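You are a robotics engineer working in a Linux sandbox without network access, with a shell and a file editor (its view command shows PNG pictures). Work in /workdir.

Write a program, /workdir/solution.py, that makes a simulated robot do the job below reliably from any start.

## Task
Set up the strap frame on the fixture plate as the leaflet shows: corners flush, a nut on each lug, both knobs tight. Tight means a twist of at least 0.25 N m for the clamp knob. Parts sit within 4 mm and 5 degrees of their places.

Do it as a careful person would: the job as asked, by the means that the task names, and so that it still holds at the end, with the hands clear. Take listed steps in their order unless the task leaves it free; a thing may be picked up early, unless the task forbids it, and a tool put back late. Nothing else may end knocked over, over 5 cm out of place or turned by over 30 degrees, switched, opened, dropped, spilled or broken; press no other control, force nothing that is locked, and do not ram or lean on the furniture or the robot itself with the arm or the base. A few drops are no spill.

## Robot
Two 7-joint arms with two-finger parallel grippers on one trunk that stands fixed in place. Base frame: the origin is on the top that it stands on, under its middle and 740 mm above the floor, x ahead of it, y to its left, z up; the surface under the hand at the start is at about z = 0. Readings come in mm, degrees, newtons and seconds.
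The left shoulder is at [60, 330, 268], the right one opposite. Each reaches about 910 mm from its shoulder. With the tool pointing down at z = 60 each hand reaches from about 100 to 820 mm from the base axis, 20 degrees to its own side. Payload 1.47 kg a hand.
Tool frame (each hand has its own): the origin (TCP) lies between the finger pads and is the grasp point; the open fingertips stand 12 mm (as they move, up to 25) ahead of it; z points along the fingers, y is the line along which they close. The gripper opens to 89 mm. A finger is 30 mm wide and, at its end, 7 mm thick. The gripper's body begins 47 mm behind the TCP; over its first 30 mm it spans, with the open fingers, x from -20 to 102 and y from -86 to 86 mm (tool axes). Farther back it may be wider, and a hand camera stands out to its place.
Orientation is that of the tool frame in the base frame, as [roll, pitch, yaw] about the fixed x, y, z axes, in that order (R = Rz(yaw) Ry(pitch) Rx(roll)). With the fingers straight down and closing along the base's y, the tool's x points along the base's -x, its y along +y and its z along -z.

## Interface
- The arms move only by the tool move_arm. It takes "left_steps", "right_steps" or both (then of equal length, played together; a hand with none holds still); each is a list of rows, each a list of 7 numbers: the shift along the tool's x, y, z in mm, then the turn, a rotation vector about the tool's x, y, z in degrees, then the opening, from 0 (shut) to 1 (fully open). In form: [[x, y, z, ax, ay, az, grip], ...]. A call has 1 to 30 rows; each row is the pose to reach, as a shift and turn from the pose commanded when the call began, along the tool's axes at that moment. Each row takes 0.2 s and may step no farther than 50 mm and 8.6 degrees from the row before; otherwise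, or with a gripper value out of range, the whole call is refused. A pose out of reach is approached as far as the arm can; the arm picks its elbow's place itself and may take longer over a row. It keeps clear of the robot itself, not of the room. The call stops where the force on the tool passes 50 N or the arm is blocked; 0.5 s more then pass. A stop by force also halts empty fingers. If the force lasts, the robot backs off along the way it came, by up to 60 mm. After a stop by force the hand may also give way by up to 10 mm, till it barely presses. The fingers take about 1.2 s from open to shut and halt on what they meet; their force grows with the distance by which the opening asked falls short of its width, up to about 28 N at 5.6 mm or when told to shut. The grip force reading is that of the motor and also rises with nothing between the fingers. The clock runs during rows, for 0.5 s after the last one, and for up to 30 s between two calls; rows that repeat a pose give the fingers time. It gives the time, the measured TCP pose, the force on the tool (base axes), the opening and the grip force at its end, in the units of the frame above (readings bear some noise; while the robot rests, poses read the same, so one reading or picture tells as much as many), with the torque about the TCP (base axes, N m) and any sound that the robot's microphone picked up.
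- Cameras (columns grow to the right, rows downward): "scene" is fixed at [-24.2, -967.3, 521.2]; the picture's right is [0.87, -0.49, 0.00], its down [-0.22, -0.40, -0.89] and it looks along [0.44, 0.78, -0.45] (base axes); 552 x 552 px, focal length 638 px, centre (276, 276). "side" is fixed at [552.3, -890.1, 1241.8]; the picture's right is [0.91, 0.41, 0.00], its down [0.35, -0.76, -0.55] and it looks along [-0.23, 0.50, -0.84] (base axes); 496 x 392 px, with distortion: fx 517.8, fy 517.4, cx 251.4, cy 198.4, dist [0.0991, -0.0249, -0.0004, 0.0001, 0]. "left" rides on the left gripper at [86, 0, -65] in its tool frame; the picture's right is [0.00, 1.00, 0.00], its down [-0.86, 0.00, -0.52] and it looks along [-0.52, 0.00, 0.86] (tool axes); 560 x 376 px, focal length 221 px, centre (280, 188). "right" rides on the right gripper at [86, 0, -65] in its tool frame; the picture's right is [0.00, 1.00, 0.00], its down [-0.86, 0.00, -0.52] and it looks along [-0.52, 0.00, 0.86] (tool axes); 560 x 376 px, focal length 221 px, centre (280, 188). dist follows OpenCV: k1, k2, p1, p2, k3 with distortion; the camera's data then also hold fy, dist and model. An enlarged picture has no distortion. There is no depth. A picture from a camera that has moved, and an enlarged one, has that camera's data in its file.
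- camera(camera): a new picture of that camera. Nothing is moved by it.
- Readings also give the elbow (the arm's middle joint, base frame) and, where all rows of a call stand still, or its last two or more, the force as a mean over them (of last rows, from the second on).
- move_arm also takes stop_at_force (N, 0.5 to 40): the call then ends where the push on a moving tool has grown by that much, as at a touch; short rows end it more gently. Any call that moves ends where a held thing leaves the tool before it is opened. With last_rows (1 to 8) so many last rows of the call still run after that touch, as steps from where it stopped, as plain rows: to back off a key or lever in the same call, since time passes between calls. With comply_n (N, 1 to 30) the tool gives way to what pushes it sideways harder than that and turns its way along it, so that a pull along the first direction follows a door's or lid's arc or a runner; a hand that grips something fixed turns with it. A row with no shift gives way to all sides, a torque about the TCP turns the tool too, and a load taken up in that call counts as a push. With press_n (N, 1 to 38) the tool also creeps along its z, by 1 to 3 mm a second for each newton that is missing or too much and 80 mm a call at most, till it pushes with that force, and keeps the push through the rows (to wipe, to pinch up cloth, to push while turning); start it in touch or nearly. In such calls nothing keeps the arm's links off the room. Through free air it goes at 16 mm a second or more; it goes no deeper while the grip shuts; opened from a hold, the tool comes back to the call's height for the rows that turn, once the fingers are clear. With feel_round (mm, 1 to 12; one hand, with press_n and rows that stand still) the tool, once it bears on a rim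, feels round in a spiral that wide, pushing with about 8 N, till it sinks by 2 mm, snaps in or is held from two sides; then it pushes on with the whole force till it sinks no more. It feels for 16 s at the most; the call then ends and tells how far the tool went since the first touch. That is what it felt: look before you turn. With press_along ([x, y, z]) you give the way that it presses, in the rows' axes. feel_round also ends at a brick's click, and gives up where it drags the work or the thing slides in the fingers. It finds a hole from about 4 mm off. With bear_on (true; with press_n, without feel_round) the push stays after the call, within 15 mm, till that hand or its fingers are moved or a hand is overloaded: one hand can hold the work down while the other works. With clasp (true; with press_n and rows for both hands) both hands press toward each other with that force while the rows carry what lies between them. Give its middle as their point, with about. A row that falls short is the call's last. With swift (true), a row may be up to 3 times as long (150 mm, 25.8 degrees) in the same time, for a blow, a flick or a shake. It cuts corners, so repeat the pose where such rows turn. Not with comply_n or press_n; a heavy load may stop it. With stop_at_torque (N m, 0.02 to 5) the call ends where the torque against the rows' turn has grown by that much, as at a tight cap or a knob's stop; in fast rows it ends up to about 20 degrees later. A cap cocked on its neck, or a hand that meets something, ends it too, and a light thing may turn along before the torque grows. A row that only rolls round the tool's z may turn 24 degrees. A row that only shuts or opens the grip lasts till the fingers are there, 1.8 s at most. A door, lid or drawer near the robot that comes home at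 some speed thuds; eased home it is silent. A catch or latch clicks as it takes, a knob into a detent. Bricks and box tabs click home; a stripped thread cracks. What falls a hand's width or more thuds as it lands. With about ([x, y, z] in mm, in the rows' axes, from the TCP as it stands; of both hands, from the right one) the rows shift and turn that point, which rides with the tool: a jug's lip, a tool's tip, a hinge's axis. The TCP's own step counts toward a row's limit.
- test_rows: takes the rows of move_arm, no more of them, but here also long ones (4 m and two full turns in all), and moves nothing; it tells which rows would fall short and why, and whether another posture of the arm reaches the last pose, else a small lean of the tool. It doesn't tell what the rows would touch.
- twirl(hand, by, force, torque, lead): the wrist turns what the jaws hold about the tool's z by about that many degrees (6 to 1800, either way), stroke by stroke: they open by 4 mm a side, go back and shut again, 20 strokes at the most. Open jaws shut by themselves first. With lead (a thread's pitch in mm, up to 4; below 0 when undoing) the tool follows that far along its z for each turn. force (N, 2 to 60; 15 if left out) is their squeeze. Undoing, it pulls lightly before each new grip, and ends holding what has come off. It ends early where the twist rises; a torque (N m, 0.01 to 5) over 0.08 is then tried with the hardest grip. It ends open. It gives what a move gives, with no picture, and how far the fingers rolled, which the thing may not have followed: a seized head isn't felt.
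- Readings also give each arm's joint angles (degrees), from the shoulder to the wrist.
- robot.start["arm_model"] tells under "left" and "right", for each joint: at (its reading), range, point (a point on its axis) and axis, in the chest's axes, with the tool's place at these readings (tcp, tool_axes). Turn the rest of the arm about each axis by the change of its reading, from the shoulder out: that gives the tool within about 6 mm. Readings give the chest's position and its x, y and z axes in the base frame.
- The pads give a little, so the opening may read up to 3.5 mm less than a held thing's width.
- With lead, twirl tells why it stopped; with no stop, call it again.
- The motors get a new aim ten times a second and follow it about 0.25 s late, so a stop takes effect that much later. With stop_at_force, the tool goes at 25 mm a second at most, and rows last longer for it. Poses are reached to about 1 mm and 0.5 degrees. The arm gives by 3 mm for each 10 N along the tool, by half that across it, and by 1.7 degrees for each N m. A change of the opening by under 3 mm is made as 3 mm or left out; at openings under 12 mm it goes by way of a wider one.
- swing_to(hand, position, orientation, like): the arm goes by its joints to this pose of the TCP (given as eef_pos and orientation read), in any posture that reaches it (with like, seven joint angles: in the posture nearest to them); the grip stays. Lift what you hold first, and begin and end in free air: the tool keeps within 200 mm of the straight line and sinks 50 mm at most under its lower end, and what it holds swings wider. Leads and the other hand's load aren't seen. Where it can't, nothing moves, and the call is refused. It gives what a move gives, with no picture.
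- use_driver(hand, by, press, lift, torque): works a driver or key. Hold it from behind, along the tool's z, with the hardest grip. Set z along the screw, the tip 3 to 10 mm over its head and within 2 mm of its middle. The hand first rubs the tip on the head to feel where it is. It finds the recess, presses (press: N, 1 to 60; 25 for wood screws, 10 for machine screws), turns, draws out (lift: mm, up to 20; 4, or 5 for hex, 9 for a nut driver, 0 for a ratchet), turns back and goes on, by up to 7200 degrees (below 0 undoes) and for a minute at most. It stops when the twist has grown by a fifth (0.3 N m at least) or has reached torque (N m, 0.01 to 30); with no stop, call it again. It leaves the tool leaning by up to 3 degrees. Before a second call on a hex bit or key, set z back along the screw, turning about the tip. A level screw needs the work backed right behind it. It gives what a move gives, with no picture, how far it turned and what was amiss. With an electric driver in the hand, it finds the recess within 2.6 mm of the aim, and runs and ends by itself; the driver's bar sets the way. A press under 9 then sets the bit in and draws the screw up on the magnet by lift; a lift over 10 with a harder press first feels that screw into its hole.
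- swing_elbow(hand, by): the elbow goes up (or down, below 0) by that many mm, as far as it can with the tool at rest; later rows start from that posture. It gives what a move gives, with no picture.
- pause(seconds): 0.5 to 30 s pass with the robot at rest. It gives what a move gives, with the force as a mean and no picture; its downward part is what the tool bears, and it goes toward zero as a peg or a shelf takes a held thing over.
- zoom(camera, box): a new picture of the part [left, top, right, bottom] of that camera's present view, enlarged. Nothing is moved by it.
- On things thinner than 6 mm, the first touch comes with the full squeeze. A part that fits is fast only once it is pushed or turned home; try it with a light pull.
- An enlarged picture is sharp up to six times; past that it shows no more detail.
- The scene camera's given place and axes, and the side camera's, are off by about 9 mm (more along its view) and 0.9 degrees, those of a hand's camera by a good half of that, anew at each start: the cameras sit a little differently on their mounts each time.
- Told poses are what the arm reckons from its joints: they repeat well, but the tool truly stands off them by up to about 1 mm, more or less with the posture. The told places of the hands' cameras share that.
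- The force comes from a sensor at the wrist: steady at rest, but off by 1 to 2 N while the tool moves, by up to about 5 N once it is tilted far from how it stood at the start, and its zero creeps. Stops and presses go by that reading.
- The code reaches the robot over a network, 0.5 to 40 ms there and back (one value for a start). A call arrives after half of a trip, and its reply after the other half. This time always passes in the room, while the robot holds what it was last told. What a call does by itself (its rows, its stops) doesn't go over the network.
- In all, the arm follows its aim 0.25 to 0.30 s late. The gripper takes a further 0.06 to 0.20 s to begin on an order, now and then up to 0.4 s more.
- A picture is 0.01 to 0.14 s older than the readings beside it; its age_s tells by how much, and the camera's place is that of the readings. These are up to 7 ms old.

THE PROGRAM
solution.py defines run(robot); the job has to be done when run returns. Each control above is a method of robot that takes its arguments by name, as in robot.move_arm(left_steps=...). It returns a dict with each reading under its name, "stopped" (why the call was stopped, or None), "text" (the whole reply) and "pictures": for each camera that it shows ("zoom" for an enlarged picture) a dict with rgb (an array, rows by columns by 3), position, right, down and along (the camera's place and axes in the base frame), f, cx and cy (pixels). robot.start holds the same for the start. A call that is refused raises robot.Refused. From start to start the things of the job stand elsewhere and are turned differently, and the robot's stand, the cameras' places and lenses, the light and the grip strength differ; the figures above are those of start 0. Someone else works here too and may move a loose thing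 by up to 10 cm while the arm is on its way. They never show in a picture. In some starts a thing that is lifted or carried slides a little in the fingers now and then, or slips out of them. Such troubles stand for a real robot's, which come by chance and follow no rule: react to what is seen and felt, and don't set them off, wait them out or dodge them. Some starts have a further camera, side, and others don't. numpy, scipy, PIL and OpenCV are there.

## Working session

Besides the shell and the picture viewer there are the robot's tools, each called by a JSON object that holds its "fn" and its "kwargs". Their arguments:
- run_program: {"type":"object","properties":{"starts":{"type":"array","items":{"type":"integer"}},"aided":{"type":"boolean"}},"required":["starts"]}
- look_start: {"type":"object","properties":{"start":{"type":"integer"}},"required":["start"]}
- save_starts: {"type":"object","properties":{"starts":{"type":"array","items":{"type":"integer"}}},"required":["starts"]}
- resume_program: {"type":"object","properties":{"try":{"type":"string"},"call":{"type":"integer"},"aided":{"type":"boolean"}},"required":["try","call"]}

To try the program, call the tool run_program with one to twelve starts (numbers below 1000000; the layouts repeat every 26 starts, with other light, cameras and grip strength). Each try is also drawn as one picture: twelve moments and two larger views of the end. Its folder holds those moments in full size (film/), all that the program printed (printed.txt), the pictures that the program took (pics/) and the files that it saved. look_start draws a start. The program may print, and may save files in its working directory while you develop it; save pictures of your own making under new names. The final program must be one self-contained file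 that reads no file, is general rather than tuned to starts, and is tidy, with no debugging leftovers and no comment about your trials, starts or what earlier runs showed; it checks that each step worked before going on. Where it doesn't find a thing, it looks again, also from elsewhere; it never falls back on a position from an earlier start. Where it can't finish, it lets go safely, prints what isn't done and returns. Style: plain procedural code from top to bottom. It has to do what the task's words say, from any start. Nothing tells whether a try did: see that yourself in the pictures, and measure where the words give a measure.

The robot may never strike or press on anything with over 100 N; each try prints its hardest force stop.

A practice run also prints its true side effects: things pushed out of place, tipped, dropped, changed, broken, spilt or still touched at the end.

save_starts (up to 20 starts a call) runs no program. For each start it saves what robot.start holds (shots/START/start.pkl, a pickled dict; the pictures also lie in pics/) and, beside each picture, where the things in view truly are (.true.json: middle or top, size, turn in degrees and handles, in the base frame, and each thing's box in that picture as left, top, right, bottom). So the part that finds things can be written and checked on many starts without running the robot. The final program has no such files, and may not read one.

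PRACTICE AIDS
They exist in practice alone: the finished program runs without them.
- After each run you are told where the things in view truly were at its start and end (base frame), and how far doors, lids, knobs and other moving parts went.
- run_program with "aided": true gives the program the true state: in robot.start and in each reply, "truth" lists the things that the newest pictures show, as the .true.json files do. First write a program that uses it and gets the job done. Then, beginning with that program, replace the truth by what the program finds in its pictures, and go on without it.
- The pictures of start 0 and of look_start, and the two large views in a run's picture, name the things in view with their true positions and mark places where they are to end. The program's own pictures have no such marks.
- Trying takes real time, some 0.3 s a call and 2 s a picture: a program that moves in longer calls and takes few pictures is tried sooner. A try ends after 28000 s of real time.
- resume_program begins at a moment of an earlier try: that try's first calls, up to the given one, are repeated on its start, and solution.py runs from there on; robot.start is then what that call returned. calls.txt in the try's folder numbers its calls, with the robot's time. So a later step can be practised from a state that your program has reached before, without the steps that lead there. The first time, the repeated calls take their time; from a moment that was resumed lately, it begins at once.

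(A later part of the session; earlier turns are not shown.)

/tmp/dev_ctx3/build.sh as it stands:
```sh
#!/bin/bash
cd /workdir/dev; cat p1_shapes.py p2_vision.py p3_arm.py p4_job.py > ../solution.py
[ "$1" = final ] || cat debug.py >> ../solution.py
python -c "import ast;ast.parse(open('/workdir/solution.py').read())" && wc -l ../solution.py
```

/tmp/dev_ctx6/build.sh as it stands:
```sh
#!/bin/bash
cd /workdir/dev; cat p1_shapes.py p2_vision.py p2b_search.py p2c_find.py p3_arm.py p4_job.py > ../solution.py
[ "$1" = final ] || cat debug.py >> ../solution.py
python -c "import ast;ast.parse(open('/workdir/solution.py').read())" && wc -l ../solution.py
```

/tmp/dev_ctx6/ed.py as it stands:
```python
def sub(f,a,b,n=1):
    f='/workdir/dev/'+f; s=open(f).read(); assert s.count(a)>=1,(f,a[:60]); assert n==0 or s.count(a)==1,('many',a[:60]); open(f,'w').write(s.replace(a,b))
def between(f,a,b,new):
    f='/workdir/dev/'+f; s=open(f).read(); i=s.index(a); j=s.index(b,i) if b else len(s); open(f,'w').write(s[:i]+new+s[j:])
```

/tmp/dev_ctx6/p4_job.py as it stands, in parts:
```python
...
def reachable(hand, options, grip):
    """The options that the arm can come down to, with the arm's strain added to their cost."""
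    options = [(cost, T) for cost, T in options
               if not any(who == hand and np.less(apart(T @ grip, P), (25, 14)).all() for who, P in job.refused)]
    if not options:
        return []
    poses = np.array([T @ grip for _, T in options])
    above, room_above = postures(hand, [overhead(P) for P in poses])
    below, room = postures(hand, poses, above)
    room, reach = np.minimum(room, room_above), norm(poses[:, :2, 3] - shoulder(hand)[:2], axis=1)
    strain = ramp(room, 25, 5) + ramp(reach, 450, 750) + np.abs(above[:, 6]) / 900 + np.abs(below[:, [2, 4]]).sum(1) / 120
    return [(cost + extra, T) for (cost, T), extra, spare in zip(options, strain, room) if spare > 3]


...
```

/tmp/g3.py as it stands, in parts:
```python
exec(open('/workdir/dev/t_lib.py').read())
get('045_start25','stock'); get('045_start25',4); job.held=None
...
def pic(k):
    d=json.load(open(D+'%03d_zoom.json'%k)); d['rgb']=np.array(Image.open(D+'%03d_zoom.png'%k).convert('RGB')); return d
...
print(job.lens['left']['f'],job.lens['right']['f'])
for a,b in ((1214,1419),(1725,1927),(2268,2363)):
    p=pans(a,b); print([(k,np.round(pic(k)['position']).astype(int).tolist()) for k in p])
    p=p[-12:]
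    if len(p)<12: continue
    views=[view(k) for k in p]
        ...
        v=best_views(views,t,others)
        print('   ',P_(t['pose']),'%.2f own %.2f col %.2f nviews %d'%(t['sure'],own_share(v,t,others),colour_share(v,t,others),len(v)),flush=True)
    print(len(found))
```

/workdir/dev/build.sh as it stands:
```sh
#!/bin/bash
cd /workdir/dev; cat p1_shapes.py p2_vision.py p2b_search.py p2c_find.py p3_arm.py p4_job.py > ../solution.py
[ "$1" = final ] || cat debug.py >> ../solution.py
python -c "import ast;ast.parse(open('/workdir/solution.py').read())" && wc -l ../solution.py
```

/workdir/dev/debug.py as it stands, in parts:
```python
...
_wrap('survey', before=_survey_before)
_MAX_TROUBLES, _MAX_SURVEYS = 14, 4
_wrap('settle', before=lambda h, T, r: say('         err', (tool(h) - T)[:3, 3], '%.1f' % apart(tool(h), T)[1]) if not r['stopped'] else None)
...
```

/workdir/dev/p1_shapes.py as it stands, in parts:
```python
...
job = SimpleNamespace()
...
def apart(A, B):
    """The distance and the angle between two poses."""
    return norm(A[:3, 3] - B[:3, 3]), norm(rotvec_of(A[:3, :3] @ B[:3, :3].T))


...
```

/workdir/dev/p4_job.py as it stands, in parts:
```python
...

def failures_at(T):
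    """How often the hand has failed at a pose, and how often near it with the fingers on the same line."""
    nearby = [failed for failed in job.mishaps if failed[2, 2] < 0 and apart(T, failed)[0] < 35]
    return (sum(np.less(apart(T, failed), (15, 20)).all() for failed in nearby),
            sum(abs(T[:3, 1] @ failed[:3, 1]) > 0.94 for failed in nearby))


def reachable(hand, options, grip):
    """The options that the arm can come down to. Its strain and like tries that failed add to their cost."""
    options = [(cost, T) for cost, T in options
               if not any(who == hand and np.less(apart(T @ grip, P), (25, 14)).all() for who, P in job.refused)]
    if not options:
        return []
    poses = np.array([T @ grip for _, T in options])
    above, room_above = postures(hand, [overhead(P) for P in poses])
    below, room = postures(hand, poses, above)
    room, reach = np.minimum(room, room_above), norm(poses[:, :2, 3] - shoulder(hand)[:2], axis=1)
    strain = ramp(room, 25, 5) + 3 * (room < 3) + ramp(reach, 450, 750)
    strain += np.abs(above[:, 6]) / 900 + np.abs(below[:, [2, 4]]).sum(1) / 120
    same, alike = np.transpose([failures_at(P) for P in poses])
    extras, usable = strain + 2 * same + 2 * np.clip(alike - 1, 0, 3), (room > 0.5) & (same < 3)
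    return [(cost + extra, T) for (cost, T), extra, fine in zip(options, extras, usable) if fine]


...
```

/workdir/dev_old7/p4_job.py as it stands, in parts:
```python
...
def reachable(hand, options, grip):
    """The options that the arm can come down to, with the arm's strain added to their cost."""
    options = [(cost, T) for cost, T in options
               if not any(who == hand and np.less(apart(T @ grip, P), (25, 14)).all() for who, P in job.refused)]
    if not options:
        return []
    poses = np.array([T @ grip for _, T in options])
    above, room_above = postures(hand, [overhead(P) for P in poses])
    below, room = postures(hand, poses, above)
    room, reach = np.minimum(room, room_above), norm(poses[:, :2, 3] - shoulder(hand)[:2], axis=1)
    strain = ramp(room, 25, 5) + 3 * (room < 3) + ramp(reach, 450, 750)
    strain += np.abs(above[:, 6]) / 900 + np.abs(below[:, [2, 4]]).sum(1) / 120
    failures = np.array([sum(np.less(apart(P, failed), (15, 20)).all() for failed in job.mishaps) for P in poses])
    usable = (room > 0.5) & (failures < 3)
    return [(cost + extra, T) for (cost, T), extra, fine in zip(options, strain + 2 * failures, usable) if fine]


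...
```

```bash
cd /workdir; PYTHONPATH=$PYTHONPATH:/workdir/dev python - <<'E'
from ed import *
import os
os.chdir('/workdir/dev')
sub('p4_job.py','''    same, alike = np.transpose([failures_at(P) for P in poses])
    extras, usable = strain + 2 * same + 2 * np.clip(alike - 1, 0, 3), (room > 0.5) & (same < 3)
    return [(cost + extra, T) for (cost, T), extra, fine in zip(options, extras, usable) if fine]
''','''    failures = np.array([sum(np.less(apart(P, failed), (15, 20)).all() for failed in job.mishaps) for P in poses])
    usable = (room > 0.5) & (failures < 3)
    return [(cost + extra, T) for (cost, T), extra, fine in zip(options, strain + 2 * failures, usable) if fine]
''')
sub('p4_job.py','''def failures_at(T):
    """How often the hand has failed at a pose, and how often near it with the fingers on the same line."""
    nearby = [failed for failed in job.mishaps if failed[2, 2] < 0 and apart(T, failed)[0] < 35]
    return (sum(np.less(apart(T, failed), (15, 20)).all() for failed in nearby),
            sum(abs(T[:3, 1] @ failed[:3, 1]) > 0.94 for failed in nearby))


''','')
sub('p4_job.py','''    """The options that the arm can come down to. Its strain and like tries that failed add to their cost."""''','''    """The options that the arm can come down to, with the arm's strain added to their cost."""''')
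E
dev/build.sh final; for f in p2_vision p2c_find p3_arm p4_job; do diff dev_old7/$f.py dev/$f.py; done
python - <<'E'
s=open('/tmp/g3.py').read()
s=s.replace("for a,b in ((1214,1419),(1725,1927),(2268,2363)):","for a,b in eval(sys.argv[1]):").replace("    p=p[-12:]\n","    i=next((j for j,k in enumerate(p) if pic(k)['position'][2]>380),99); p=p[i:i+12]\n").replace("if len(p)<12","if len(p)<10").replace("        print('   '","        if v: print('   '").replace("print([(k,np.round(pic(k)['position']).astype(int).tolist()) for k in p])","print(a,b,len(p))")
open('/tmp/g3.py','w').write(s)
E
(OMP_NUM_THREADS=1 timeout 560 python /tmp/g3.py "((1214,1419),)" > /tmp/l1.txt 2>&1 &  OMP_NUM_THREADS=1 timeout 560 python /tmp/g3.py "((1725,1927),(4220,4663))" > /tmp/g3.txt 2>&1; wait); cat /tmp/l1.txt /tmp/g3.txt | cut -c1-700
```

```text
2058 ../solution.py
218a219
> BENCH_END = 600  # how far the bench's top reaches to either side of the plate
4a5,8
> def plate_pose():
>     return job.things[0]['pose']
> 
> 
20c24,34
<     return own_share(views, thing, others) * colour * (1 if len(views) > 1 else 0.7)
---
>     on_bench = abs(middle_of(thing)[1] - plate_pose()[1, 3]) < BENCH_END
>     return own_share(views, thing, others) * colour * (1 if len(views) > 1 else 0.7) * (1 if on_bench else 0.5)
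> 
> 
> def mishaps_at(thing):
>     return sum(norm((T[:3, 3] - middle_of(thing))[:2]) < SHAPES[thing['kind']]['radius'] + 15 for T in job.mishaps)
> 
> 
> def credit(thing):
>     """How sure a thing is, and less than that where the hand has failed again and again."""
>     return thing['sure'] - 0.2 * (mishaps_at(thing) > 2)
54c68
<         found.append(max(candidates, key=lambda thing: thing['sure']))
---
>         found.append(max(candidates, key=credit))
71c85
<         if sum(thing['sure'] > 0.62 for thing in found) == count:
---
>         if sum(credit(thing) > 0.62 for thing in found) == count:
302c302
<     return poses if postures(hand, poses)[1].min() >= 0 else None
---
>     return poses if postures(hand, poses[1:])[1].min() >= 0 else None
410c410
<     views, middle = [], job.things[0]['pose'][1, 3]
---
>     views, middle = [], plate_pose()[1, 3]
17,20d16
< def plate_pose():
<     return job.things[0]['pose']
< 
< 
57c53
<                         shaken=False, unfound=0, bare=None, table_tint={}, plate={}, lens={},
---
>                         shaken=False, unfound=0, failed_lifts=0, bare=None, table_tint={}, plate={}, lens={},
171,172c167,168
<     take_stock(views, (BENCH[0], around(plate_pose()[:3, 3], 750 if job.surveys else 600)[1]), last_seen)
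<     job.things += find_clutter(views, job.things, (BENCH[0], around(plate_pose()[:3, 3], 600)[1]))
---
>     take_stock(views, (BENCH[0], around(plate_pose()[:3, 3], BENCH_END + 150 * (job.surveys > 0))[1]), last_seen)
>     job.things += find_clutter(views, job.things, (BENCH[0], around(plate_pose()[:3, 3], BENCH_END)[1]))
219,222d214
< def mishaps_at(thing):
<     return sum(norm((T[:3, 3] - middle_of(thing))[:2]) < SHAPES[thing['kind']]['radius'] + 15 for T in job.mishaps)
< 
< 
516c508,512
<     come_over(plan.hand, plan.pick.pose @ plan.grip)
---
>     """Takes a thing and lifts it; slowly, if the last one did not come up."""
>     hand, at = plan.hand, plan.pick.pose @ plan.grip
>     if job.failed_lifts > 7:
>         raise Hopeless(f"the {thing['kind']} does not come up")
>     come_over(hand, at)
518c514,519
<     move(plan.hand, backed(job.aim[plan.hand], 50), step=25)
---
>     try:
>         move(hand, backed(job.aim[hand], 50), step=5 if job.failed_lifts else 25)
>     except Trouble as trouble:
>         job.failed_lifts += 1
>         raise lost(thing, str(trouble), at)
>     job.failed_lifts = 0
220.6 220.6
1214 1419 24
    [496.4 -638.7 -0.0|y-85.4 L0.0] 0.48 own 0.49 col 0.38 nviews 4
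    [533.9 -431.0 0.0|y-217.2 L0.0] 0.43 own 0.50 col 0.33 nviews 4
    [497.3 -637.6 0.0|y-257.8 L0.0] 0.45 own 0.48 col 0.37 nviews 4
    [533.4 -430.9 2.1|y-160.3 L2.8] 0.34 own 0.39 col 0.34 nviews 4
2
220.6 220.6
1725 1927 24
    [496.6 -637.3 0.0|y-265.4 L0.0] 0.52 own 0.65 col 0.30 nviews 3
    [532.0 -431.5 2.1|y-156.5 L2.8] 0.49 own 0.60 col 0.31 nviews 4
    [700.0 552.1 0.0|y6.5 L0.0] 0.11 own 0.34 col 0.22 nviews 2
    [698.7 548.0 0.0|y17.8 L0.0] 0.07 own 0.26 col 0.18 nviews 2
    [708.6 550.8 0.0|y45.5 L0.0] 0.11 own 0.38 col 0.20 nviews 2
    [496.6 -637.3 0.0|y-265.4 L0.0] 0.52 own 0.65 col 0.30 nviews 3
    [532.0 -431.5 2.1|y-156.5 L2.8] 0.49 own 0.60 col 0.31 nviews 4
2
4220 4663 49
    [532.2 -430.8 2.1|y-154.5 L2.8] 0.47 own 0.61 col 0.29 nviews 4
    [704.9 548.3 0.0|y-13.5 L0.0] 0.06 own 0.35 col 0.15 nviews 1
    [710.8 552.9 0.0|y22.9 L0.0] 0.07 own 0.39 col 0.14 nviews 1
    [697.7 554.3 0.0|y38.0 L0.0] 0.10 own 0.45 col 0.21 nviews 1
    [497.3 -637.7 0.0|y-263.6 L0.0] 0.01 own 0.04 col 0.00 nviews 3
    [532.2 -430.8 2.1|y-154.5 L2.8] 0.47 own 0.61 col 0.29 nviews 4
1
```

```bash
cd /workdir; sed -i 's/^_MAX_TROUBLES, _MAX_SURVEYS = 14, 4/_MAX_TROUBLES, _MAX_SURVEYS = 22, 5/' dev/debug.py; ls dev/*.txt; dev/build.sh
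```

```text
dev/fresh_start.txt
2196 ../solution.py
```

{"fn": "run_program", "kwargs": {"starts": [214,273,274,276,277,278,279,280,281,283,284,285]}}

```text
start 214: the program ran to its end; ended at 1815 s after 1264 calls; force stops 0; side effects: none; picture: runs/048_start214/film.png
truly, at the start (base frame, mm): stop pin middle [541.0, -300.0, 21.0], turned -125.0 degrees; stop pin middle [500.0, -107.0, 21.0], turned 117.0 degrees; stop pin middle [170.0, -360.0, 21.0], turned -91.0 degrees; stop pin middle [532.0, -502.0, 21.0], turned -100.0 degrees; locating pin middle [130.0, -108.0, 24.0], turned 162.0 degrees; strap lug middle [411.0, -252.0, 18.0], turned -90.0 degrees; weld nut middle [142.0, -68.0, 5.0], turned 160.0 degrees; long frame tube middle [96.0, 168.0, 13.0], turned -154.0 degrees; short frame tube middle [487.0, 363.0, 13.0], turned 77.0 degrees; clamp bar middle [489.0, 270.0, 5.0], turned -104.0 degrees; thick washer middle [411.0, -372.0, 18.0], turned -90.0 degrees; locating pin middle [134.0, 54.0, 24.0], turned -176.0 degrees; strap lug middle [411.0, -314.0, 18.0], turned -90.0 degrees; weld nut middle [513.0, -231.0, 5.0], turned -105.0 degrees; long frame tube middle [307.0, 267.0, 13.0], turned -82.0 degrees; short frame tube middle [408.0, 352.0, 13.0], turned 3.0 degrees
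truly, at the end (base frame, mm): stop pin middle [406.0, -95.0, 27.0], turned -105.0 degrees; stop pin middle [406.0, 55.0, 27.0], turned 132.0 degrees; stop pin middle [256.0, -95.0, 27.0], turned -73.0 degrees; stop pin middle [256.0, 55.0, 27.0], turned 126.0 degrees; locating pin middle [356.0, 105.0, 28.0], turned -146.0 degrees; strap lug middle [357.0, 106.0, 21.0], turned -90.0 degrees; weld nut middle [356.0, 105.0, 29.0], turned 150.0 degrees; long frame tube middle [381.0, -20.0, 31.0], turned -90.0 degrees; short frame tube middle [331.0, -111.0, 31.0], turned 90.0 degrees; clamp bar middle [331.0, -70.0, 48.0], turned -90.0 degrees; thick washer middle [331.0, 30.0, 55.0], turned 59.0 degrees; locating pin middle [306.0, -145.0, 28.0], turned 129.0 degrees; strap lug middle [306.0, -145.0, 21.0], turned -89.0 degrees; weld nut middle [306.0, -145.0, 29.0], turned -30.0 degrees; long frame tube middle [281.0, -20.0, 31.0], turned -90.0 degrees; short frame tube middle [331.0, 71.0, 31.0], turned -90.0 degrees
Trying again: the stop pin has slipped out of the fingers.
Trying again: the left arm does not reach there.
Trying again: the left arm does not reach there.
Trying again: the left arm does not reach there.
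Trying again: the left arm does not reach there.
Trying again: the left arm does not reach there.
The frame is set up and both knobs are tight.

start 273: the program ran to its end; ended at 1423 s after 865 calls; force stops 0; side effects: none; picture: runs/048_start273/film.png
truly, at the start (base frame, mm): stop pin middle [351.0, -217.0, 21.0], turned 27.0 degrees; stop pin middle [149.0, -154.0, 21.0], turned -72.0 degrees; stop pin middle [596.0, -284.0, 21.0], turned 162.0 degrees; stop pin middle [168.0, -70.0, 21.0], turned -154.0 degrees; locating pin middle [355.0, -520.0, 24.0], turned 73.0 degrees; strap lug middle [411.0, -252.0, 18.0], turned -90.0 degrees; weld nut middle [259.0, -202.0, 5.0], turned 163.0 degrees; long frame tube middle [221.0, 328.0, 13.0], turned -69.0 degrees; short frame tube middle [398.0, 369.0, 13.0], turned -142.0 degrees; clamp bar middle [488.0, -16.0, 5.0], turned 158.0 degrees; thick washer middle [411.0, -372.0, 18.0], turned -90.0 degrees; locating pin middle [664.0, -308.0, 24.0], turned -131.0 degrees; strap lug middle [411.0, -314.0, 18.0], turned -90.0 degrees; weld nut middle [473.0, -125.0, 5.0], turned -34.0 degrees; long frame tube middle [247.0, 170.0, 13.0], turned -175.0 degrees; short frame tube middle [476.0, 368.0, 13.0], turned -172.0 degrees
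truly, at the end (base frame, mm): stop pin middle [256.0, -95.0, 27.0], turned 22.0 degrees; stop pin middle [256.0, 55.0, 27.0], turned -64.0 degrees; stop pin middle [406.0, 55.0, 27.0], turned -101.0 degrees; stop pin middle [406.0, -95.0, 27.0], turned -125.0 degrees; locating pin middle [356.0, 105.0, 28.0], turned 167.0 degrees; strap lug middle [306.0, -145.0, 21.0], turned -90.0 degrees; weld nut middle [306.0, -145.0, 29.0], turned -150.0 degrees; long frame tube middle [281.0, -19.0, 31.0], turned 90.0 degrees; short frame tube middle [331.0, 71.0, 31.0], turned -90.0 degrees; clamp bar middle [332.0, -70.0, 48.0], turned -90.0 degrees; thick washer middle [331.0, 31.0, 55.0], turned 61.0 degrees; locating pin middle [306.0, -145.0, 28.0], turned -110.0 degrees; strap lug middle [355.0, 104.0, 21.0], turned -90.0 degrees; weld nut middle [356.0, 105.0, 29.0], turned 30.0 degrees; long frame tube middle [381.0, -20.0, 31.0], turned -90.0 degrees; short frame tube middle [331.0, -111.0, 31.0], turned -90.0 degrees
The frame is set up and both knobs are tight.

start 274: the program ran to its end; ended at 1776 s after 1203 calls; force stops 0; side effects: none; picture: runs/048_start274/film.png
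truly, at the start (base frame, mm): stop pin middle [115.0, -228.0, 21.0], turned 29.0 degrees; stop pin middle [248.0, -580.0, 21.0], turned -154.0 degrees; stop pin middle [133.0, -538.0, 21.0], turned -47.0 degrees; stop pin middle [385.0, -583.0, 21.0], turned -85.0 degrees; locating pin middle [441.0, -352.0, 24.0], turned 48.0 degrees; strap lug middle [361.0, -300.0, 18.0], turned -93.0 degrees; weld nut middle [482.0, -89.0, 5.0], turned 143.0 degrees; long frame tube middle [157.0, 179.0, 13.0], turned -16.0 degrees; short frame tube middle [409.0, 366.0, 13.0], turned -7.0 degrees; clamp bar middle [362.0, 147.0, 5.0], turned 51.0 degrees; thick washer middle [361.0, -422.0, 18.0], turned -90.0 degrees; locating pin middle [439.0, -80.0, 24.0], turned -147.0 degrees; strap lug middle [361.0, -364.0, 18.0], turned -90.0 degrees; weld nut middle [310.0, -518.0, 5.0], turned 145.0 degrees; long frame tube middle [307.0, 400.0, 13.0], turned 90.0 degrees; short frame tube middle [204.0, 379.0, 13.0], turned -47.0 degrees
truly, at the end (base frame, mm): stop pin middle [206.0, -145.0, 27.0], turned 169.0 degrees; stop pin middle [356.0, 5.0, 27.0], turned -56.0 degrees; stop pin middle [206.0, 5.0, 27.0], turned 79.0 degrees; stop pin middle [356.0, -145.0, 27.0], turned -22.0 degrees; locating pin middle [256.0, -195.0, 28.0], turned 87.0 degrees; strap lug middle [306.0, 54.0, 21.0], turned -90.0 degrees; weld nut middle [256.0, -196.0, 29.0], turned -90.0 degrees; long frame tube middle [331.0, -71.0, 31.0], turned -90.0 degrees; short frame tube middle [281.0, -161.0, 31.0], turned -90.0 degrees; clamp bar middle [281.0, -21.0, 48.0], turned 90.0 degrees; thick washer middle [281.0, -20.0, 55.0], turned 61.0 degrees; locating pin middle [306.0, 55.0, 28.0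], turned -146.0 degrees; strap lug middle [255.0, -195.0, 21.0], turned 90.0 degrees; weld nut middle [306.0, 55.0, 29.0], turned -90.0 degrees; long frame tube middle [230.0, -69.0, 31.0], turned -90.0 degrees; short frame tube middle [281.0, 21.0, 31.0], turned -90.0 degrees
Trying again: the stop pin has slipped out of the fingers.
Trying again: the stop pin is not where it was.
Trying again: the left arm does not reach there.
The frame is set up and both knobs are tight.

start 276: the program ran to its end; ended at 1538 s after 964 calls; force stops 0; side effects: none; picture: runs/048_start276/film.png
truly, at the start (base frame, mm): stop pin middle [524.0, 21.0, 21.0], turned -78.0 degrees; stop pin middle [335.0, -346.0, 21.0], turned 115.0 degrees; stop pin middle [87.0, 14.0, 21.0], turned 80.0 degrees; stop pin middle [639.0, -161.0, 21.0], turned -149.0 degrees; locating pin middle [451.0, 103.0, 24.0], turned -111.0 degrees; strap lug middle [411.0, -152.0, 18.0], turned -90.0 degrees; weld nut middle [226.0, -109.0, 5.0], turned 168.0 degrees; long frame tube middle [169.0, 463.0, 13.0], turned 1.0 degrees; short frame tube middle [459.0, 503.0, 13.0], turned 67.0 degrees; clamp bar middle [479.0, 275.0, 5.0], turned -95.0 degrees; thick washer middle [411.0, -272.0, 18.0], turned -90.0 degrees; locating pin middle [175.0, 143.0, 24.0], turned -96.0 degrees; strap lug middle [411.0, -214.0, 18.0], turned -90.0 degrees; weld nut middle [509.0, -311.0, 5.0], turned 155.0 degrees; long frame tube middle [339.0, 392.0, 13.0], turned -88.0 degrees; short frame tube middle [174.0, 253.0, 13.0], turned -128.0 degrees
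truly, at the end (base frame, mm): stop pin middle [406.0, 155.0, 27.0], turned -58.0 degrees; stop pin middle [256.0, 155.0, 27.0], turned -171.0 degrees; stop pin middle [406.0, 5.0, 27.0], turned 42.0 degrees; stop pin middle [256.0, 5.0, 27.0], turned 6.0 degrees; locating pin middle [356.0, 205.0, 28.0], turned -110.0 degrees; strap lug middle [356.0, 205.0, 21.0], turned -90.0 degrees; weld nut middle [306.0, -45.0, 29.0], turned 150.0 degrees; long frame tube middle [381.0, 80.0, 31.0], turned -90.0 degrees; short frame tube middle [331.0, -12.0, 31.0], turned 90.0 degrees; clamp bar middle [331.0, 29.0, 48.0], turned -90.0 degrees; thick washer middle [331.0, 130.0, 55.0], turned -120.0 degrees; locating pin middle [306.0, -45.0, 28.0], turned -134.0 degrees; strap lug middle [306.0, -45.0, 21.0], turned -90.0 degrees; long frame tube middle [281.0, 80.0, 31.0], turned 90.0 degrees; short frame tube middle [331.0, 171.0, 31.0], turned 90.0 degrees; clamp bar middle [331.0, 129.0, 48.0], turned 90.0 degrees
Trying again: the left arm does not reach there.
The frame is set up and both knobs are tight.

start 277: the program ran to its end; ended at 1406 s after 858 calls; force stops 0; side effects: none; picture: runs/048_start277/film.png
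truly, at the start (base frame, mm): stop pin middle [255.0, -338.0, 21.0], turned -62.0 degrees; stop pin middle [425.0, -90.0, 21.0], turned -108.0 degrees; stop pin middle [426.0, -426.0, 21.0], turned -106.0 degrees; stop pin middle [120.0, -67.0, 21.0], turned -117.0 degrees; locating pin middle [505.0, -348.0, 24.0], turned 80.0 degrees; strap lug middle [411.0, -152.0, 18.0], turned -90.0 degrees; weld nut middle [180.0, 41.0, 5.0], turned -34.0 degrees; long frame tube middle [347.0, 314.0, 13.0], turned 172.0 degrees; short frame tube middle [489.0, 235.0, 13.0], turned 171.0 degrees; clamp bar middle [602.0, 439.0, 5.0], turned -152.0 degrees; thick washer middle [411.0, -272.0, 18.0], turned -90.0 degrees; locating pin middle [259.0, -398.0, 24.0], turned -86.0 degrees; strap lug middle [411.0, -214.0, 18.0], turned -90.0 degrees; weld nut middle [477.0, -95.0, 5.0], turned -100.0 degrees; long frame tube middle [301.0, 473.0, 13.0], turned -95.0 degrees; short frame tube middle [395.0, 525.0, 13.0], turned -166.0 degrees
truly, at the end (base frame, mm): stop pin middle [406.0, 155.0, 27.0], turned -99.0 degrees; stop pin middle [256.0, 5.0, 27.0], turned -101.0 degrees; stop pin middle [406.0, 5.0, 27.0], turned -51.0 degrees; stop pin middle [256.0, 155.0, 27.0], turned -79.0 degrees; locating pin middle [306.0, -45.0, 28.0], turned 81.0 degrees; strap lug middle [356.0, 205.0, 21.0], turned -90.0 degrees; weld nut middle [306.0, -45.0, 29.0], turned -30.0 degrees; long frame tube middle [280.0, 80.0, 31.0], turned 90.0 degrees; short frame tube middle [331.0, 171.0, 31.0], turned -90.0 degrees; clamp bar middle [332.0, 130.0, 48.0], turned -90.0 degrees; thick washer middle [331.0, 130.0, 55.0], turned -120.0 degrees; locating pin middle [356.0, 205.0,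 28.0], turned -10.0 degrees; strap lug middle [306.0, -44.0, 21.0], turned -90.0 degrees; weld nut middle [356.0, 205.0, 29.0], turned -90.0 degrees; long frame tube middle [381.0, 80.0, 31.0], turned 90.0 degrees; short frame tube middle [331.0, -11.0, 31.0], turned 90.0 degrees
The frame is set up and both knobs are tight.

start 278: the program ran to its end; ended at 2092 s after 1499 calls; force stops 0; side effects: none; picture: runs/048_start278/film.png
truly, at the start (base frame, mm): stop pin middle [203.0, -16.0, 21.0], turned -62.0 degrees; stop pin middle [218.0, -68.0, 21.0], turned -113.0 degrees; stop pin middle [536.0, -306.0, 21.0], turned 22.0 degrees; stop pin middle [175.0, -235.0, 21.0], turned 21.0 degrees; locating pin middle [458.0, -69.0, 24.0], turned -168.0 degrees; strap lug middle [411.0, -252.0, 18.0], turned -90.0 degrees; weld nut middle [521.0, 72.0, 5.0], turned -132.0 degrees; long frame tube middle [88.0, 161.0, 13.0], turned 164.0 degrees; short frame tube middle [386.0, 360.0, 13.0], turned 103.0 degrees; clamp bar middle [508.0, 171.0, 5.0], turned 64.0 degrees; thick washer middle [411.0, -372.0, 18.0], turned -90.0 degrees; locating pin middle [199.0, -112.0, 24.0], turned 42.0 degrees; strap lug middle [411.0, -314.0, 18.0], turned -90.0 degrees; weld nut middle [545.0, -369.0, 5.0], turned -164.0 degrees; long frame tube middle [287.0, 279.0, 13.0], turned 82.0 degrees; short frame tube middle [481.0, 406.0, 13.0], turned 161.0 degrees
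truly, at the end (base frame, mm): stop pin middle [406.0, -95.0, 27.0], turned -16.0 degrees; stop pin middle [406.0, 55.0, 27.0], turned -160.0 degrees; stop pin middle [256.0, 55.0, 27.0], turned 79.0 degrees; stop pin middle [256.0, -95.0, 27.0], turned 34.0 degrees; locating pin middle [356.0, 105.0, 28.0], turned -147.0 degrees; strap lug middle [356.0, 105.0, 21.0], turned -90.0 degrees; weld nut middle [356.0, 105.0, 29.0], turned -150.0 degrees; long frame tube middle [280.0, -20.0, 31.0], turned -90.0 degrees; short frame tube middle [332.0, 71.0, 31.0], turned 90.0 degrees; clamp bar middle [331.0, 30.0, 48.0], turned 90.0 degrees; thick washer middle [331.0, 30.0, 55.0], turned 56.0 degrees; locating pin middle [306.0, -145.0, 28.0], turned 149.0 degrees; strap lug middle [306.0, -145.0, 21.0], turned -90.0 degrees; weld nut middle [307.0, -145.0, 29.0], turned -150.0 degrees; long frame tube middle [381.0, -21.0, 31.0], turned 90.0 degrees; short frame tube middle [330.0, -111.0, 31.0], turned 90.0 degrees
Trying again: the stop pin has slipped out of the fingers.
Trying again: the stop pin is not where it was.
Trying again: the locating pin has slipped out of the fingers.
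Trying again: the locating pin has slipped out of the fingers.
The frame is set up and both knobs are tight.

start 279: the program ran to its end; ended at 1606 s after 1122 calls; force stops 0; side effects: none; picture: runs/048_start279/film.png
truly, at the start (base frame, mm): stop pin middle [510.0, -336.0, 21.0], turned -38.0 degrees; stop pin middle [118.0, -254.0, 21.0], turned 45.0 degrees; stop pin middle [185.0, -84.0, 21.0], turned 130.0 degrees; stop pin middle [498.0, -57.0, 21.0], turned -130.0 degrees; locating pin middle [476.0, -3.0, 24.0], turned -180.0 degrees; strap lug middle [411.0, -152.0, 18.0], turned -90.0 degrees; weld nut middle [522.0, -140.0, 5.0], turned 10.0 degrees; long frame tube middle [150.0, 139.0, 13.0], turned -105.0 degrees; short frame tube middle [503.0, 139.0, 13.0], turned 60.0 degrees; clamp bar middle [286.0, 379.0, 5.0], turned -7.0 degrees; thick washer middle [411.0, -272.0, 18.0], turned -90.0 degrees; locating pin middle [469.0, -109.0, 24.0], turned 155.0 degrees; strap lug middle [411.0, -214.0, 18.0], turned -90.0 degrees; weld nut middle [520.0, -214.0, 5.0], turned 2.0 degrees; long frame tube middle [189.0, 436.0, 13.0], turned 82.0 degrees; short frame tube middle [385.0, 569.0, 13.0], turned 54.0 degrees
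truly, at the end (base frame, mm): stop pin middle [256.0, 5.0, 27.0], turned -20.0 degrees; stop pin middle [406.0, 155.0, 27.0], turned -59.0 degrees; stop pin middle [406.0, 5.0, 27.0], turned 150.0 degrees; stop pin middle [256.0, 155.0, 27.0], turned -82.0 degrees; locating pin middle [306.0, -45.0, 28.0], turned 164.0 degrees; strap lug middle [356.0, 204.0, 21.0], turned -90.0 degrees; weld nut middle [305.0, -45.0, 29.0], turned 90.0 degrees; long frame tube middle [281.0, 80.0, 31.0], turned -90.0 degrees; short frame tube middle [331.0, 170.0, 31.0], turned 90.0 degrees; clamp bar middle [332.0, 129.0, 48.0], turned -90.0 degrees; thick washer middle [331.0, 130.0, 55.0], turned -121.0 degrees; locating pin middle [356.0, 205.0, 28.0], turned -169.0 degrees; strap lug middle [306.0, -45.0, 21.0], turned -90.0 degrees; weld nut middle [356.0, 205.0, 29.0], turned 30.0 degrees; long frame tube middle [381.0, 79.0, 31.0], turned -90.0 degrees; short frame tube middle [331.0, -11.0, 31.0], turned 90.0 degrees
Trying again: the left arm does not reach there.
Trying again: the short tube does not go into its place.
The frame is set up and both knobs are tight.

start 280: the program ran to its end; ended at 1777 s after 1291 calls; force stops 0; side effects: none; picture: runs/048_start280/film.png
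truly, at the start (base frame, mm): stop pin middle [522.0, -422.0, 21.0], turned -26.0 degrees; stop pin middle [482.0, -246.0, 21.0], turned 145.0 degrees; stop pin middle [484.0, -334.0, 21.0], turned 134.0 degrees; locating pin middle [393.0, -518.0, 24.0], turned -111.0 degrees; strap lug middle [411.0, -248.0, 18.0], turned -88.0 degrees; weld nut middle [547.0, 10.0, 5.0], turned 35.0 degrees; long frame tube middle [120.0, 126.0, 13.0], turned 105.0 degrees; short frame tube middle [523.0, 401.0, 13.0], turned 164.0 degrees; clamp bar middle [536.0, 256.0, 5.0], turned -64.0 degrees; thick washer middle [411.0, -372.0, 18.0], turned -90.0 degrees; locating pin middle [474.0, -17.0, 24.0], turned 152.0 degrees; strap lug middle [411.0, -314.0, 18.0], turned -90.0 degrees; weld nut middle [239.0, -438.0, 5.0], turned -130.0 degrees; long frame tube middle [192.0, 198.0, 13.0], turned -89.0 degrees; short frame tube middle [239.0, 419.0, 13.0], turned -170.0 degrees; clamp bar middle [481.0, 125.0, 5.0], turned 17.0 degrees
truly, at the end (base frame, mm): stop pin middle [406.0, -95.0, 27.0], turned -29.0 degrees; stop pin middle [406.0, 55.0, 27.0], turned 151.0 degrees; stop pin middle [256.0, 55.0, 27.0], turned -118.0 degrees; stop pin middle [256.0, -95.0, 27.0], turned 150.0 degrees; locating pin middle [306.0, -145.0, 28.0], turned -46.0 degrees; strap lug middle [356.0, 105.0, 21.0], turned -90.0 degrees; weld nut middle [306.0, -145.0, 29.0], turned 30.0 degrees; long frame tube middle [381.0, -20.0, 31.0], turned 90.0 degrees; short frame tube middle [331.0, -111.0, 31.0], turned 90.0 degrees; clamp bar middle [332.0, 30.0, 48.0], turned -90.0 degrees; thick washer middle [331.0, 30.0, 55.0], turned 46.0 degrees; locating pin middle [356.0, 105.0, 28.0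], turned 166.0 degrees; strap lug middle [306.0, -145.0, 21.0], turned -90.0 degrees; weld nut middle [356.0, 105.0, 29.0], turned -30.0 degrees; long frame tube middle [281.0, -20.0, 31.0], turned 90.0 degrees; short frame tube middle [331.0, 71.0, 31.0], turned 90.0 degrees
Trying again: the stop pin has slipped out of the fingers.
Trying again: the stop pin is not where it was.
Trying again: the stop pin has slipped out of the fingers.
Trying again: the long tube has slipped out of the fingers.
Trying again: the short tube has slipped out of the fingers.
The frame is set up and both knobs are tight.

start 281: the program ran to its end; ended at 1674 s after 1116 calls; force stops 0; side effects: none; picture: runs/048_start281/film.png
truly, at the start (base frame, mm): stop pin middle [332.0, -451.0, 21.0], turned -33.0 degrees; stop pin middle [525.0, -139.0, 21.0], turned -27.0 degrees; stop pin middle [420.0, -204.0, 12.0], turned 178.0 degrees; stop pin middle [451.0, -539.0, 21.0], turned -116.0 degrees; locating pin middle [520.0, -85.0, 24.0], turned -95.0 degrees; strap lug middle [411.0, -252.0, 18.0], turned -90.0 degrees; weld nut middle [547.0, -337.0, 5.0], turned -48.0 degrees; long frame tube middle [130.0, -11.0, 13.0], turned 53.0 degrees; short frame tube middle [504.0, 336.0, 13.0], turned -53.0 degrees; clamp bar middle [372.0, 246.0, 5.0], turned 99.0 degrees; thick washer middle [411.0, -372.0, 18.0], turned -90.0 degrees; locating pin middle [403.0, -548.0, 24.0], turned 4.0 degrees; strap lug middle [411.0, -314.0, 18.0], turned -90.0 degrees; weld nut middle [132.0, -204.0, 5.0], turned -98.0 degrees; long frame tube middle [228.0, 301.0, 13.0], turned -91.0 degrees; short frame tube middle [402.0, 439.0, 13.0], turned 55.0 degrees
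truly, at the end (base frame, mm): stop pin middle [256.0, -95.0, 27.0], turned 101.0 degrees; stop pin middle [406.0, -95.0, 27.0], turned -36.0 degrees; stop pin middle [256.0, 55.0, 27.0], turned -40.0 degrees; stop pin middle [406.0, 55.0, 27.0], turned -40.0 degrees; locating pin middle [356.0, 105.0, 28.0], turned -80.0 degrees; strap lug middle [306.0, -145.0, 21.0], turned -89.0 degrees; weld nut middle [306.0, -146.0, 29.0], turned 30.0 degrees; long frame tube middle [281.0, -19.0, 31.0], turned 90.0 degrees; short frame tube middle [331.0, -111.0, 31.0], turned -90.0 degrees; clamp bar middle [331.0, -70.0, 48.0], turned 90.0 degrees; thick washer middle [331.0, 30.0, 55.0], turned 61.0 degrees; locating pin middle [306.0, -145.0, 28.0], turned 69.0 degrees; strap lug middle [356.0, 105.0, 21.0], turned -90.0 degrees; weld nut middle [356.0, 105.0, 29.0], turned 150.0 degrees; long frame tube middle [381.0, -20.0, 31.0], turned 90.0 degrees; short frame tube middle [331.0, 70.0, 31.0], turned 90.0 degrees
Trying again: the stop pin is not where it was.
Trying again: the right arm does not reach there.
The frame is set up and both knobs are tight.

start 283: the program ran to its end; ended at 1422 s after 926 calls; force stops 0; side effects: none; picture: runs/048_start283/film.png
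truly, at the start (base frame, mm): stop pin middle [531.0, -353.0, 21.0], turned 163.0 degrees; stop pin middle [221.0, -118.0, 21.0], turned 48.0 degrees; stop pin middle [212.0, -250.0, 21.0], turned 62.0 degrees; stop pin middle [385.0, -329.0, 21.0], turned 126.0 degrees; locating pin middle [182.0, 164.0, 6.0], turned 95.0 degrees; strap lug middle [411.0, -52.0, 18.0], turned -90.0 degrees; weld nut middle [503.0, 45.0, 5.0], turned 2.0 degrees; long frame tube middle [166.0, 487.0, 13.0], turned -129.0 degrees; short frame tube middle [416.0, 624.0, 13.0], turned 141.0 degrees; clamp bar middle [505.0, 266.0, 5.0], turned -171.0 degrees; thick washer middle [411.0, -172.0, 18.0], turned -90.0 degrees; locating pin middle [497.0, 126.0, 24.0], turned -63.0 degrees; strap lug middle [411.0, -114.0, 18.0], turned -90.0 degrees; weld nut middle [460.0, 146.0, 5.0], turned 177.0 degrees; long frame tube middle [329.0, 518.0, 13.0], turned -86.0 degrees; short frame tube middle [416.0, 439.0, 13.0], turned -117.0 degrees
truly, at the end (base frame, mm): stop pin middle [256.0, 105.0, 27.0], turned -103.0 degrees; stop pin middle [406.0, 255.0, 27.0], turned 101.0 degrees; stop pin middle [406.0, 105.0, 27.0], turned 51.0 degrees; stop pin middle [256.0, 255.0, 27.0], turned -160.0 degrees; locating pin middle [306.0, 55.0, 28.0], turned 108.0 degrees; strap lug middle [305.0, 54.0, 21.0], turned -90.0 degrees; weld nut middle [356.0, 305.0, 29.0], turned 150.0 degrees; long frame tube middle [281.0, 179.0, 31.0], turned 90.0 degrees; short frame tube middle [331.0, 89.0, 31.0], turned 90.0 degrees; clamp bar middle [331.0, 230.0, 48.0], turned -90.0 degrees; thick washer middle [331.0, 229.0, 55.0], turned -120.0 degrees; locating pin middle [356.0, 305.0, 28.0],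 turned -34.0 degrees; strap lug middle [356.0, 305.0, 21.0], turned -90.0 degrees; weld nut middle [306.0, 55.0, 29.0], turned 150.0 degrees; long frame tube middle [381.0, 180.0, 31.0], turned 90.0 degrees; short frame tube middle [331.0, 271.0, 31.0], turned -90.0 degrees
The frame is set up and both knobs are tight.

start 284: the program ran to its end; ended at 1465 s after 961 calls; force stops 0; side effects: none; picture: runs/048_start284/film.png
truly, at the start (base frame, mm): stop pin middle [150.0, -90.0, 21.0], turned -129.0 degrees; stop pin middle [149.0, -211.0, 21.0], turned -84.0 degrees; stop pin middle [156.0, -489.0, 21.0], turned -29.0 degrees; stop pin middle [76.0, -219.0, 21.0], turned -157.0 degrees; locating pin middle [531.0, -87.0, 24.0], turned -144.0 degrees; strap lug middle [411.0, -252.0, 18.0], turned -90.0 degrees; weld nut middle [257.0, -205.0, 5.0], turned 131.0 degrees; long frame tube middle [331.0, 433.0, 13.0], turned 148.0 degrees; short frame tube middle [635.0, 293.0, 13.0], turned -106.0 degrees; clamp bar middle [137.0, 202.0, 5.0], turned -124.0 degrees; thick washer middle [411.0, -372.0, 18.0], turned -90.0 degrees; locating pin middle [459.0, -188.0, 24.0], turned -72.0 degrees; strap lug middle [411.0, -314.0, 18.0], turned -90.0 degrees; weld nut middle [643.0, -328.0, 5.0], turned -11.0 degrees; long frame tube middle [448.0, 280.0, 13.0], turned -22.0 degrees; short frame tube middle [521.0, 32.0, 13.0], turned -154.0 degrees
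truly, at the end (base frame, mm): stop pin middle [406.0, -95.0, 27.0], turned -99.0 degrees; stop pin middle [256.0, -95.0, 27.0], turned 56.0 degrees; stop pin middle [256.0, 55.0, 27.0], turned 88.0 degrees; stop pin middle [406.0, 55.0, 27.0], turned 122.0 degrees; locating pin middle [306.0, -145.0, 28.0], turned -169.0 degrees; strap lug middle [356.0, 106.0, 21.0], turned -90.0 degrees; weld nut middle [356.0, 106.0, 29.0], turned 150.0 degrees; long frame tube middle [381.0, -20.0, 31.0], turned 90.0 degrees; short frame tube middle [331.0, 71.0, 31.0], turned -90.0 degrees; clamp bar middle [331.0, -70.0, 48.0], turned -90.0 degrees; thick washer middle [331.0, 30.0, 55.0], turned 59.0 degrees; locating pin middle [356.0, 105.0, 28.0], turned -43.0 degrees; strap lug middle [306.0, -145.0, 21.0], turned -90.0 degrees; weld nut middle [306.0, -145.0, 29.0], turned 30.0 degrees; long frame tube middle [281.0, -20.0, 31.0], turned -90.0 degrees; short frame tube middle [332.0, -112.0, 31.0], turned -90.0 degrees
Trying again: the stop pin is not where it was.
The frame is set up and both knobs are tight.

start 285: the program ran to its end; ended at 1570 s after 1040 calls; force stops 0; side effects: none; picture: runs/048_start285/film.png
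truly, at the start (base frame, mm): stop pin middle [148.0, -472.0, 21.0], turned 69.0 degrees; stop pin middle [614.0, -460.0, 21.0], turned -45.0 degrees; stop pin middle [163.0, -257.0, 21.0], turned -41.0 degrees; stop pin middle [402.0, -596.0, 21.0], turned 59.0 degrees; locating pin middle [490.0, -324.0, 24.0], turned 57.0 degrees; strap lug middle [411.0, -352.0, 18.0], turned -90.0 degrees; weld nut middle [533.0, -433.0, 5.0], turned 112.0 degrees; long frame tube middle [269.0, 160.0, 13.0], turned -92.0 degrees; short frame tube middle [84.0, 88.0, 13.0], turned -18.0 degrees; clamp bar middle [499.0, -100.0, 5.0], turned -138.0 degrees; thick washer middle [411.0, -472.0, 18.0], turned -90.0 degrees; locating pin middle [476.0, -267.0, 24.0], turned 61.0 degrees; strap lug middle [410.0, -420.0, 18.0], turned -86.0 degrees; weld nut middle [496.0, -638.0, 5.0], turned -176.0 degrees; long frame tube middle [491.0, 222.0, 13.0], turned -179.0 degrees; short frame tube middle [414.0, 328.0, 13.0], turned -18.0 degrees
truly, at the end (base frame, mm): stop pin middle [256.0, -45.0, 27.0], turned -169.0 degrees; stop pin middle [256.0, -195.0, 27.0], turned 169.0 degrees; stop pin middle [406.0, -45.0, 27.0], turned -165.0 degrees; stop pin middle [406.0, -195.0, 27.0], turned 118.0 degrees; locating pin middle [306.0, -245.0, 28.0], turned 73.0 degrees; strap lug middle [356.0, 4.0, 21.0], turned 90.0 degrees; weld nut middle [356.0, 5.0, 29.0], turned 150.0 degrees; long frame tube middle [280.0, -120.0, 31.0], turned -90.0 degrees; short frame tube middle [331.0, -30.0, 31.0], turned 90.0 degrees; clamp bar middle [332.0, -171.0, 48.0], turned -90.0 degrees; thick washer middle [331.0, -70.0, 55.0], turned 44.0 degrees; locating pin middle [356.0, 5.0,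 28.0], turned 93.0 degrees; strap lug middle [306.0, -245.0, 21.0], turned 90.0 degrees; weld nut middle [307.0, -245.0, 29.0], turned -90.0 degrees; long frame tube middle [381.0, -120.0, 31.0], turned 90.0 degrees; short frame tube middle [331.0, -211.0, 31.0], turned -90.0 degrees
Trying again: the stop pin is not where it was.
The frame is set up and both knobs are tight.
```

```bash
cd /workdir; for r in 214 274 276 279 281; do echo == $r; grep -E " plan |TROUBLE|NO ROUTE|test_rows|REFUSED" runs/048_start$r/say.txt | grep -B3 "does not reach" | cut -c1-260; done; grep -c "NO ROUTE low" runs/048*/say.txt
```

```text
== 214
 288   674    REFUSED swing_to it found no way there; nothing moved
 293   679    REFUSED swing_to it found no way there; nothing moved
 293   679    NO ROUTE left [242.6 -44.9 150.0|y-255.0 L54.0]
 293   679 TROUBLE the left arm does not reach there
--
 388   787 plan locating pin [134.4 53.1 0.0|y10.3 L0.0] 0s right cost 0.8 w8 pick [134.4 53.1 47.0|y-94.7 L0.0] -> [305.7 -145.7 4.0|y-150.0 L0.0] tool [305.7 -145.7 50.9|y-150.0 L0.0] open 22/22 hover 0.0 
 425   837 plan long tube [96.0 166.4 0.0|y25.7 L0.0] 7s left cost 5.8 w25 pick [85.5 161.4 32.6|y25.7 L30.0] -> [380.7 -20.8 18.0|y90.0 L0.0] tool [380.7 -32.4 50.6|y90.0 L30.0] open 39/39 hover 0.0 
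 432   849    NO ROUTE left [53.8 146.1 150.0|y25.7 L30.0]
 432   849 TROUBLE the left arm does not reach there
 463   885 plan long tube [96.0 166.4 0.0|y25.7 L0.0] 11s left cost 6.4 w25 pick [91.7 164.3 30.8|y-154.3 L30.0] -> [380.7 -20.8 18.0|y90.0 L0.0] tool [380.7 -16.0 48.8|y90.0 L30.0] open 39/39 hover 0.0 
 463   885    NO ROUTE left [59.5 148.8 150.0|y-154.3 L30.0]
 463   885 TROUBLE the left arm does not reach there
 492   932 plan long tube [96.0 166.4 0.0|y25.7 L0.0] 16s left cost 7.0 w25 pick [55.6 147.0 31.4|y25.7 L18.0] -> [380.7 -20.8 18.0|y90.0 L0.0] tool [380.7 -65.6 49.4|y90.0 L18.0] open 39/39 hover 0.0 
 492   932    NO ROUTE left [35.7 137.4 150.0|y25.7 L18.0]
 492   932 TROUBLE the left arm does not reach there
 521   975 plan long tube [96.0 166.4 0.0|y25.7 L0.0] 10s left cost 7.4 w25 pick [55.6 147.0 31.4|y-154.3 L18.0] -> [380.7 -20.8 18.0|y90.0 L0.0] tool [380.7 24.1 49.4|y90.0 L18.0] open 39/39 hover 0.0 
 521   975    NO ROUTE left [35.7 137.4 150.0|y-154.3 L18.0]
 521   975 TROUBLE the left arm does not reach there
== 274
 500   953    REFUSED swing_to it found no way there; nothing moved
 505   958    REFUSED swing_to it found no way there; nothing moved
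 505   958    NO ROUTE left [194.4 -101.6 150.0|y-254.9 L54.0]
 505   958 TROUBLE the left arm does not reach there
== 276
 849  1591 plan knob [178.2 -295.8 0.0|y59.2 L0.0] 3s left cost 4.5 w39 pick [184.3 -297.5 34.1|y-195.8 L24.0] -> [155.0 -110.0 0.0|y-210.0 L0.0] tool [160.4 -113.1 34.1|y-210.0 L24.0] open 53/53 hover 0.0 
 850  1593    REFUSED swing_to it found no way there; nothing moved
 850  1593    NO ROUTE left [211.5 -305.2 150.0|y-195.8 L24.0]
 850  1593 TROUBLE the left arm does not reach there
== 279
 105   458 plan stop pin [118.6 -255.8 0.0|y-0.5 L0.0] 22s left cost 5.2 w25 pick [125.8 -243.6 42.6|y-120.5 L18.0] -> [406.7 153.7 6.0|y-210.1 L0.0] tool [419.0 146.6 48.6|y-210.1 L18.0] open 39/39 hover 0.0 
 112   484    NO ROUTE left [135.9 -226.5 150.0|y-120.5 L18.0]
 112   484 TROUBLE the left arm does not reach there
== 281
 281   653 plan stop pin [421.1 -181.5 12.5|y-91.5 L90.0] 7s right cost 10.7 w25 pick [420.2 -216.7 36.9|y88.5 L30.0] -> [256.4 55.7 6.0|y45.0 L0.0] tool [273.6 72.9 41.2|y45.0 L60.0] open 39/39 hover 2.5 
 292   674    NO ROUTE low right [273.9 73.2 77.8|y45.0 L60.0]
 293   676    NO ROUTE right [293.9 93.2 150.0|y45.0 L60.0]
 293   676 TROUBLE the right arm does not reach there
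runs/048_start214/say.txt:2
runs/048_start273/say.txt:1
runs/048_start274/say.txt:1
runs/048_start276/say.txt:2
runs/048_start277/say.txt:1
runs/048_start278/say.txt:1
runs/048_start279/say.txt:0
runs/048_start280/say.txt:2
runs/048_start281/say.txt:2
runs/048_start283/say.txt:0
runs/048_start284/say.txt:1
runs/048_start285/say.txt:0
```

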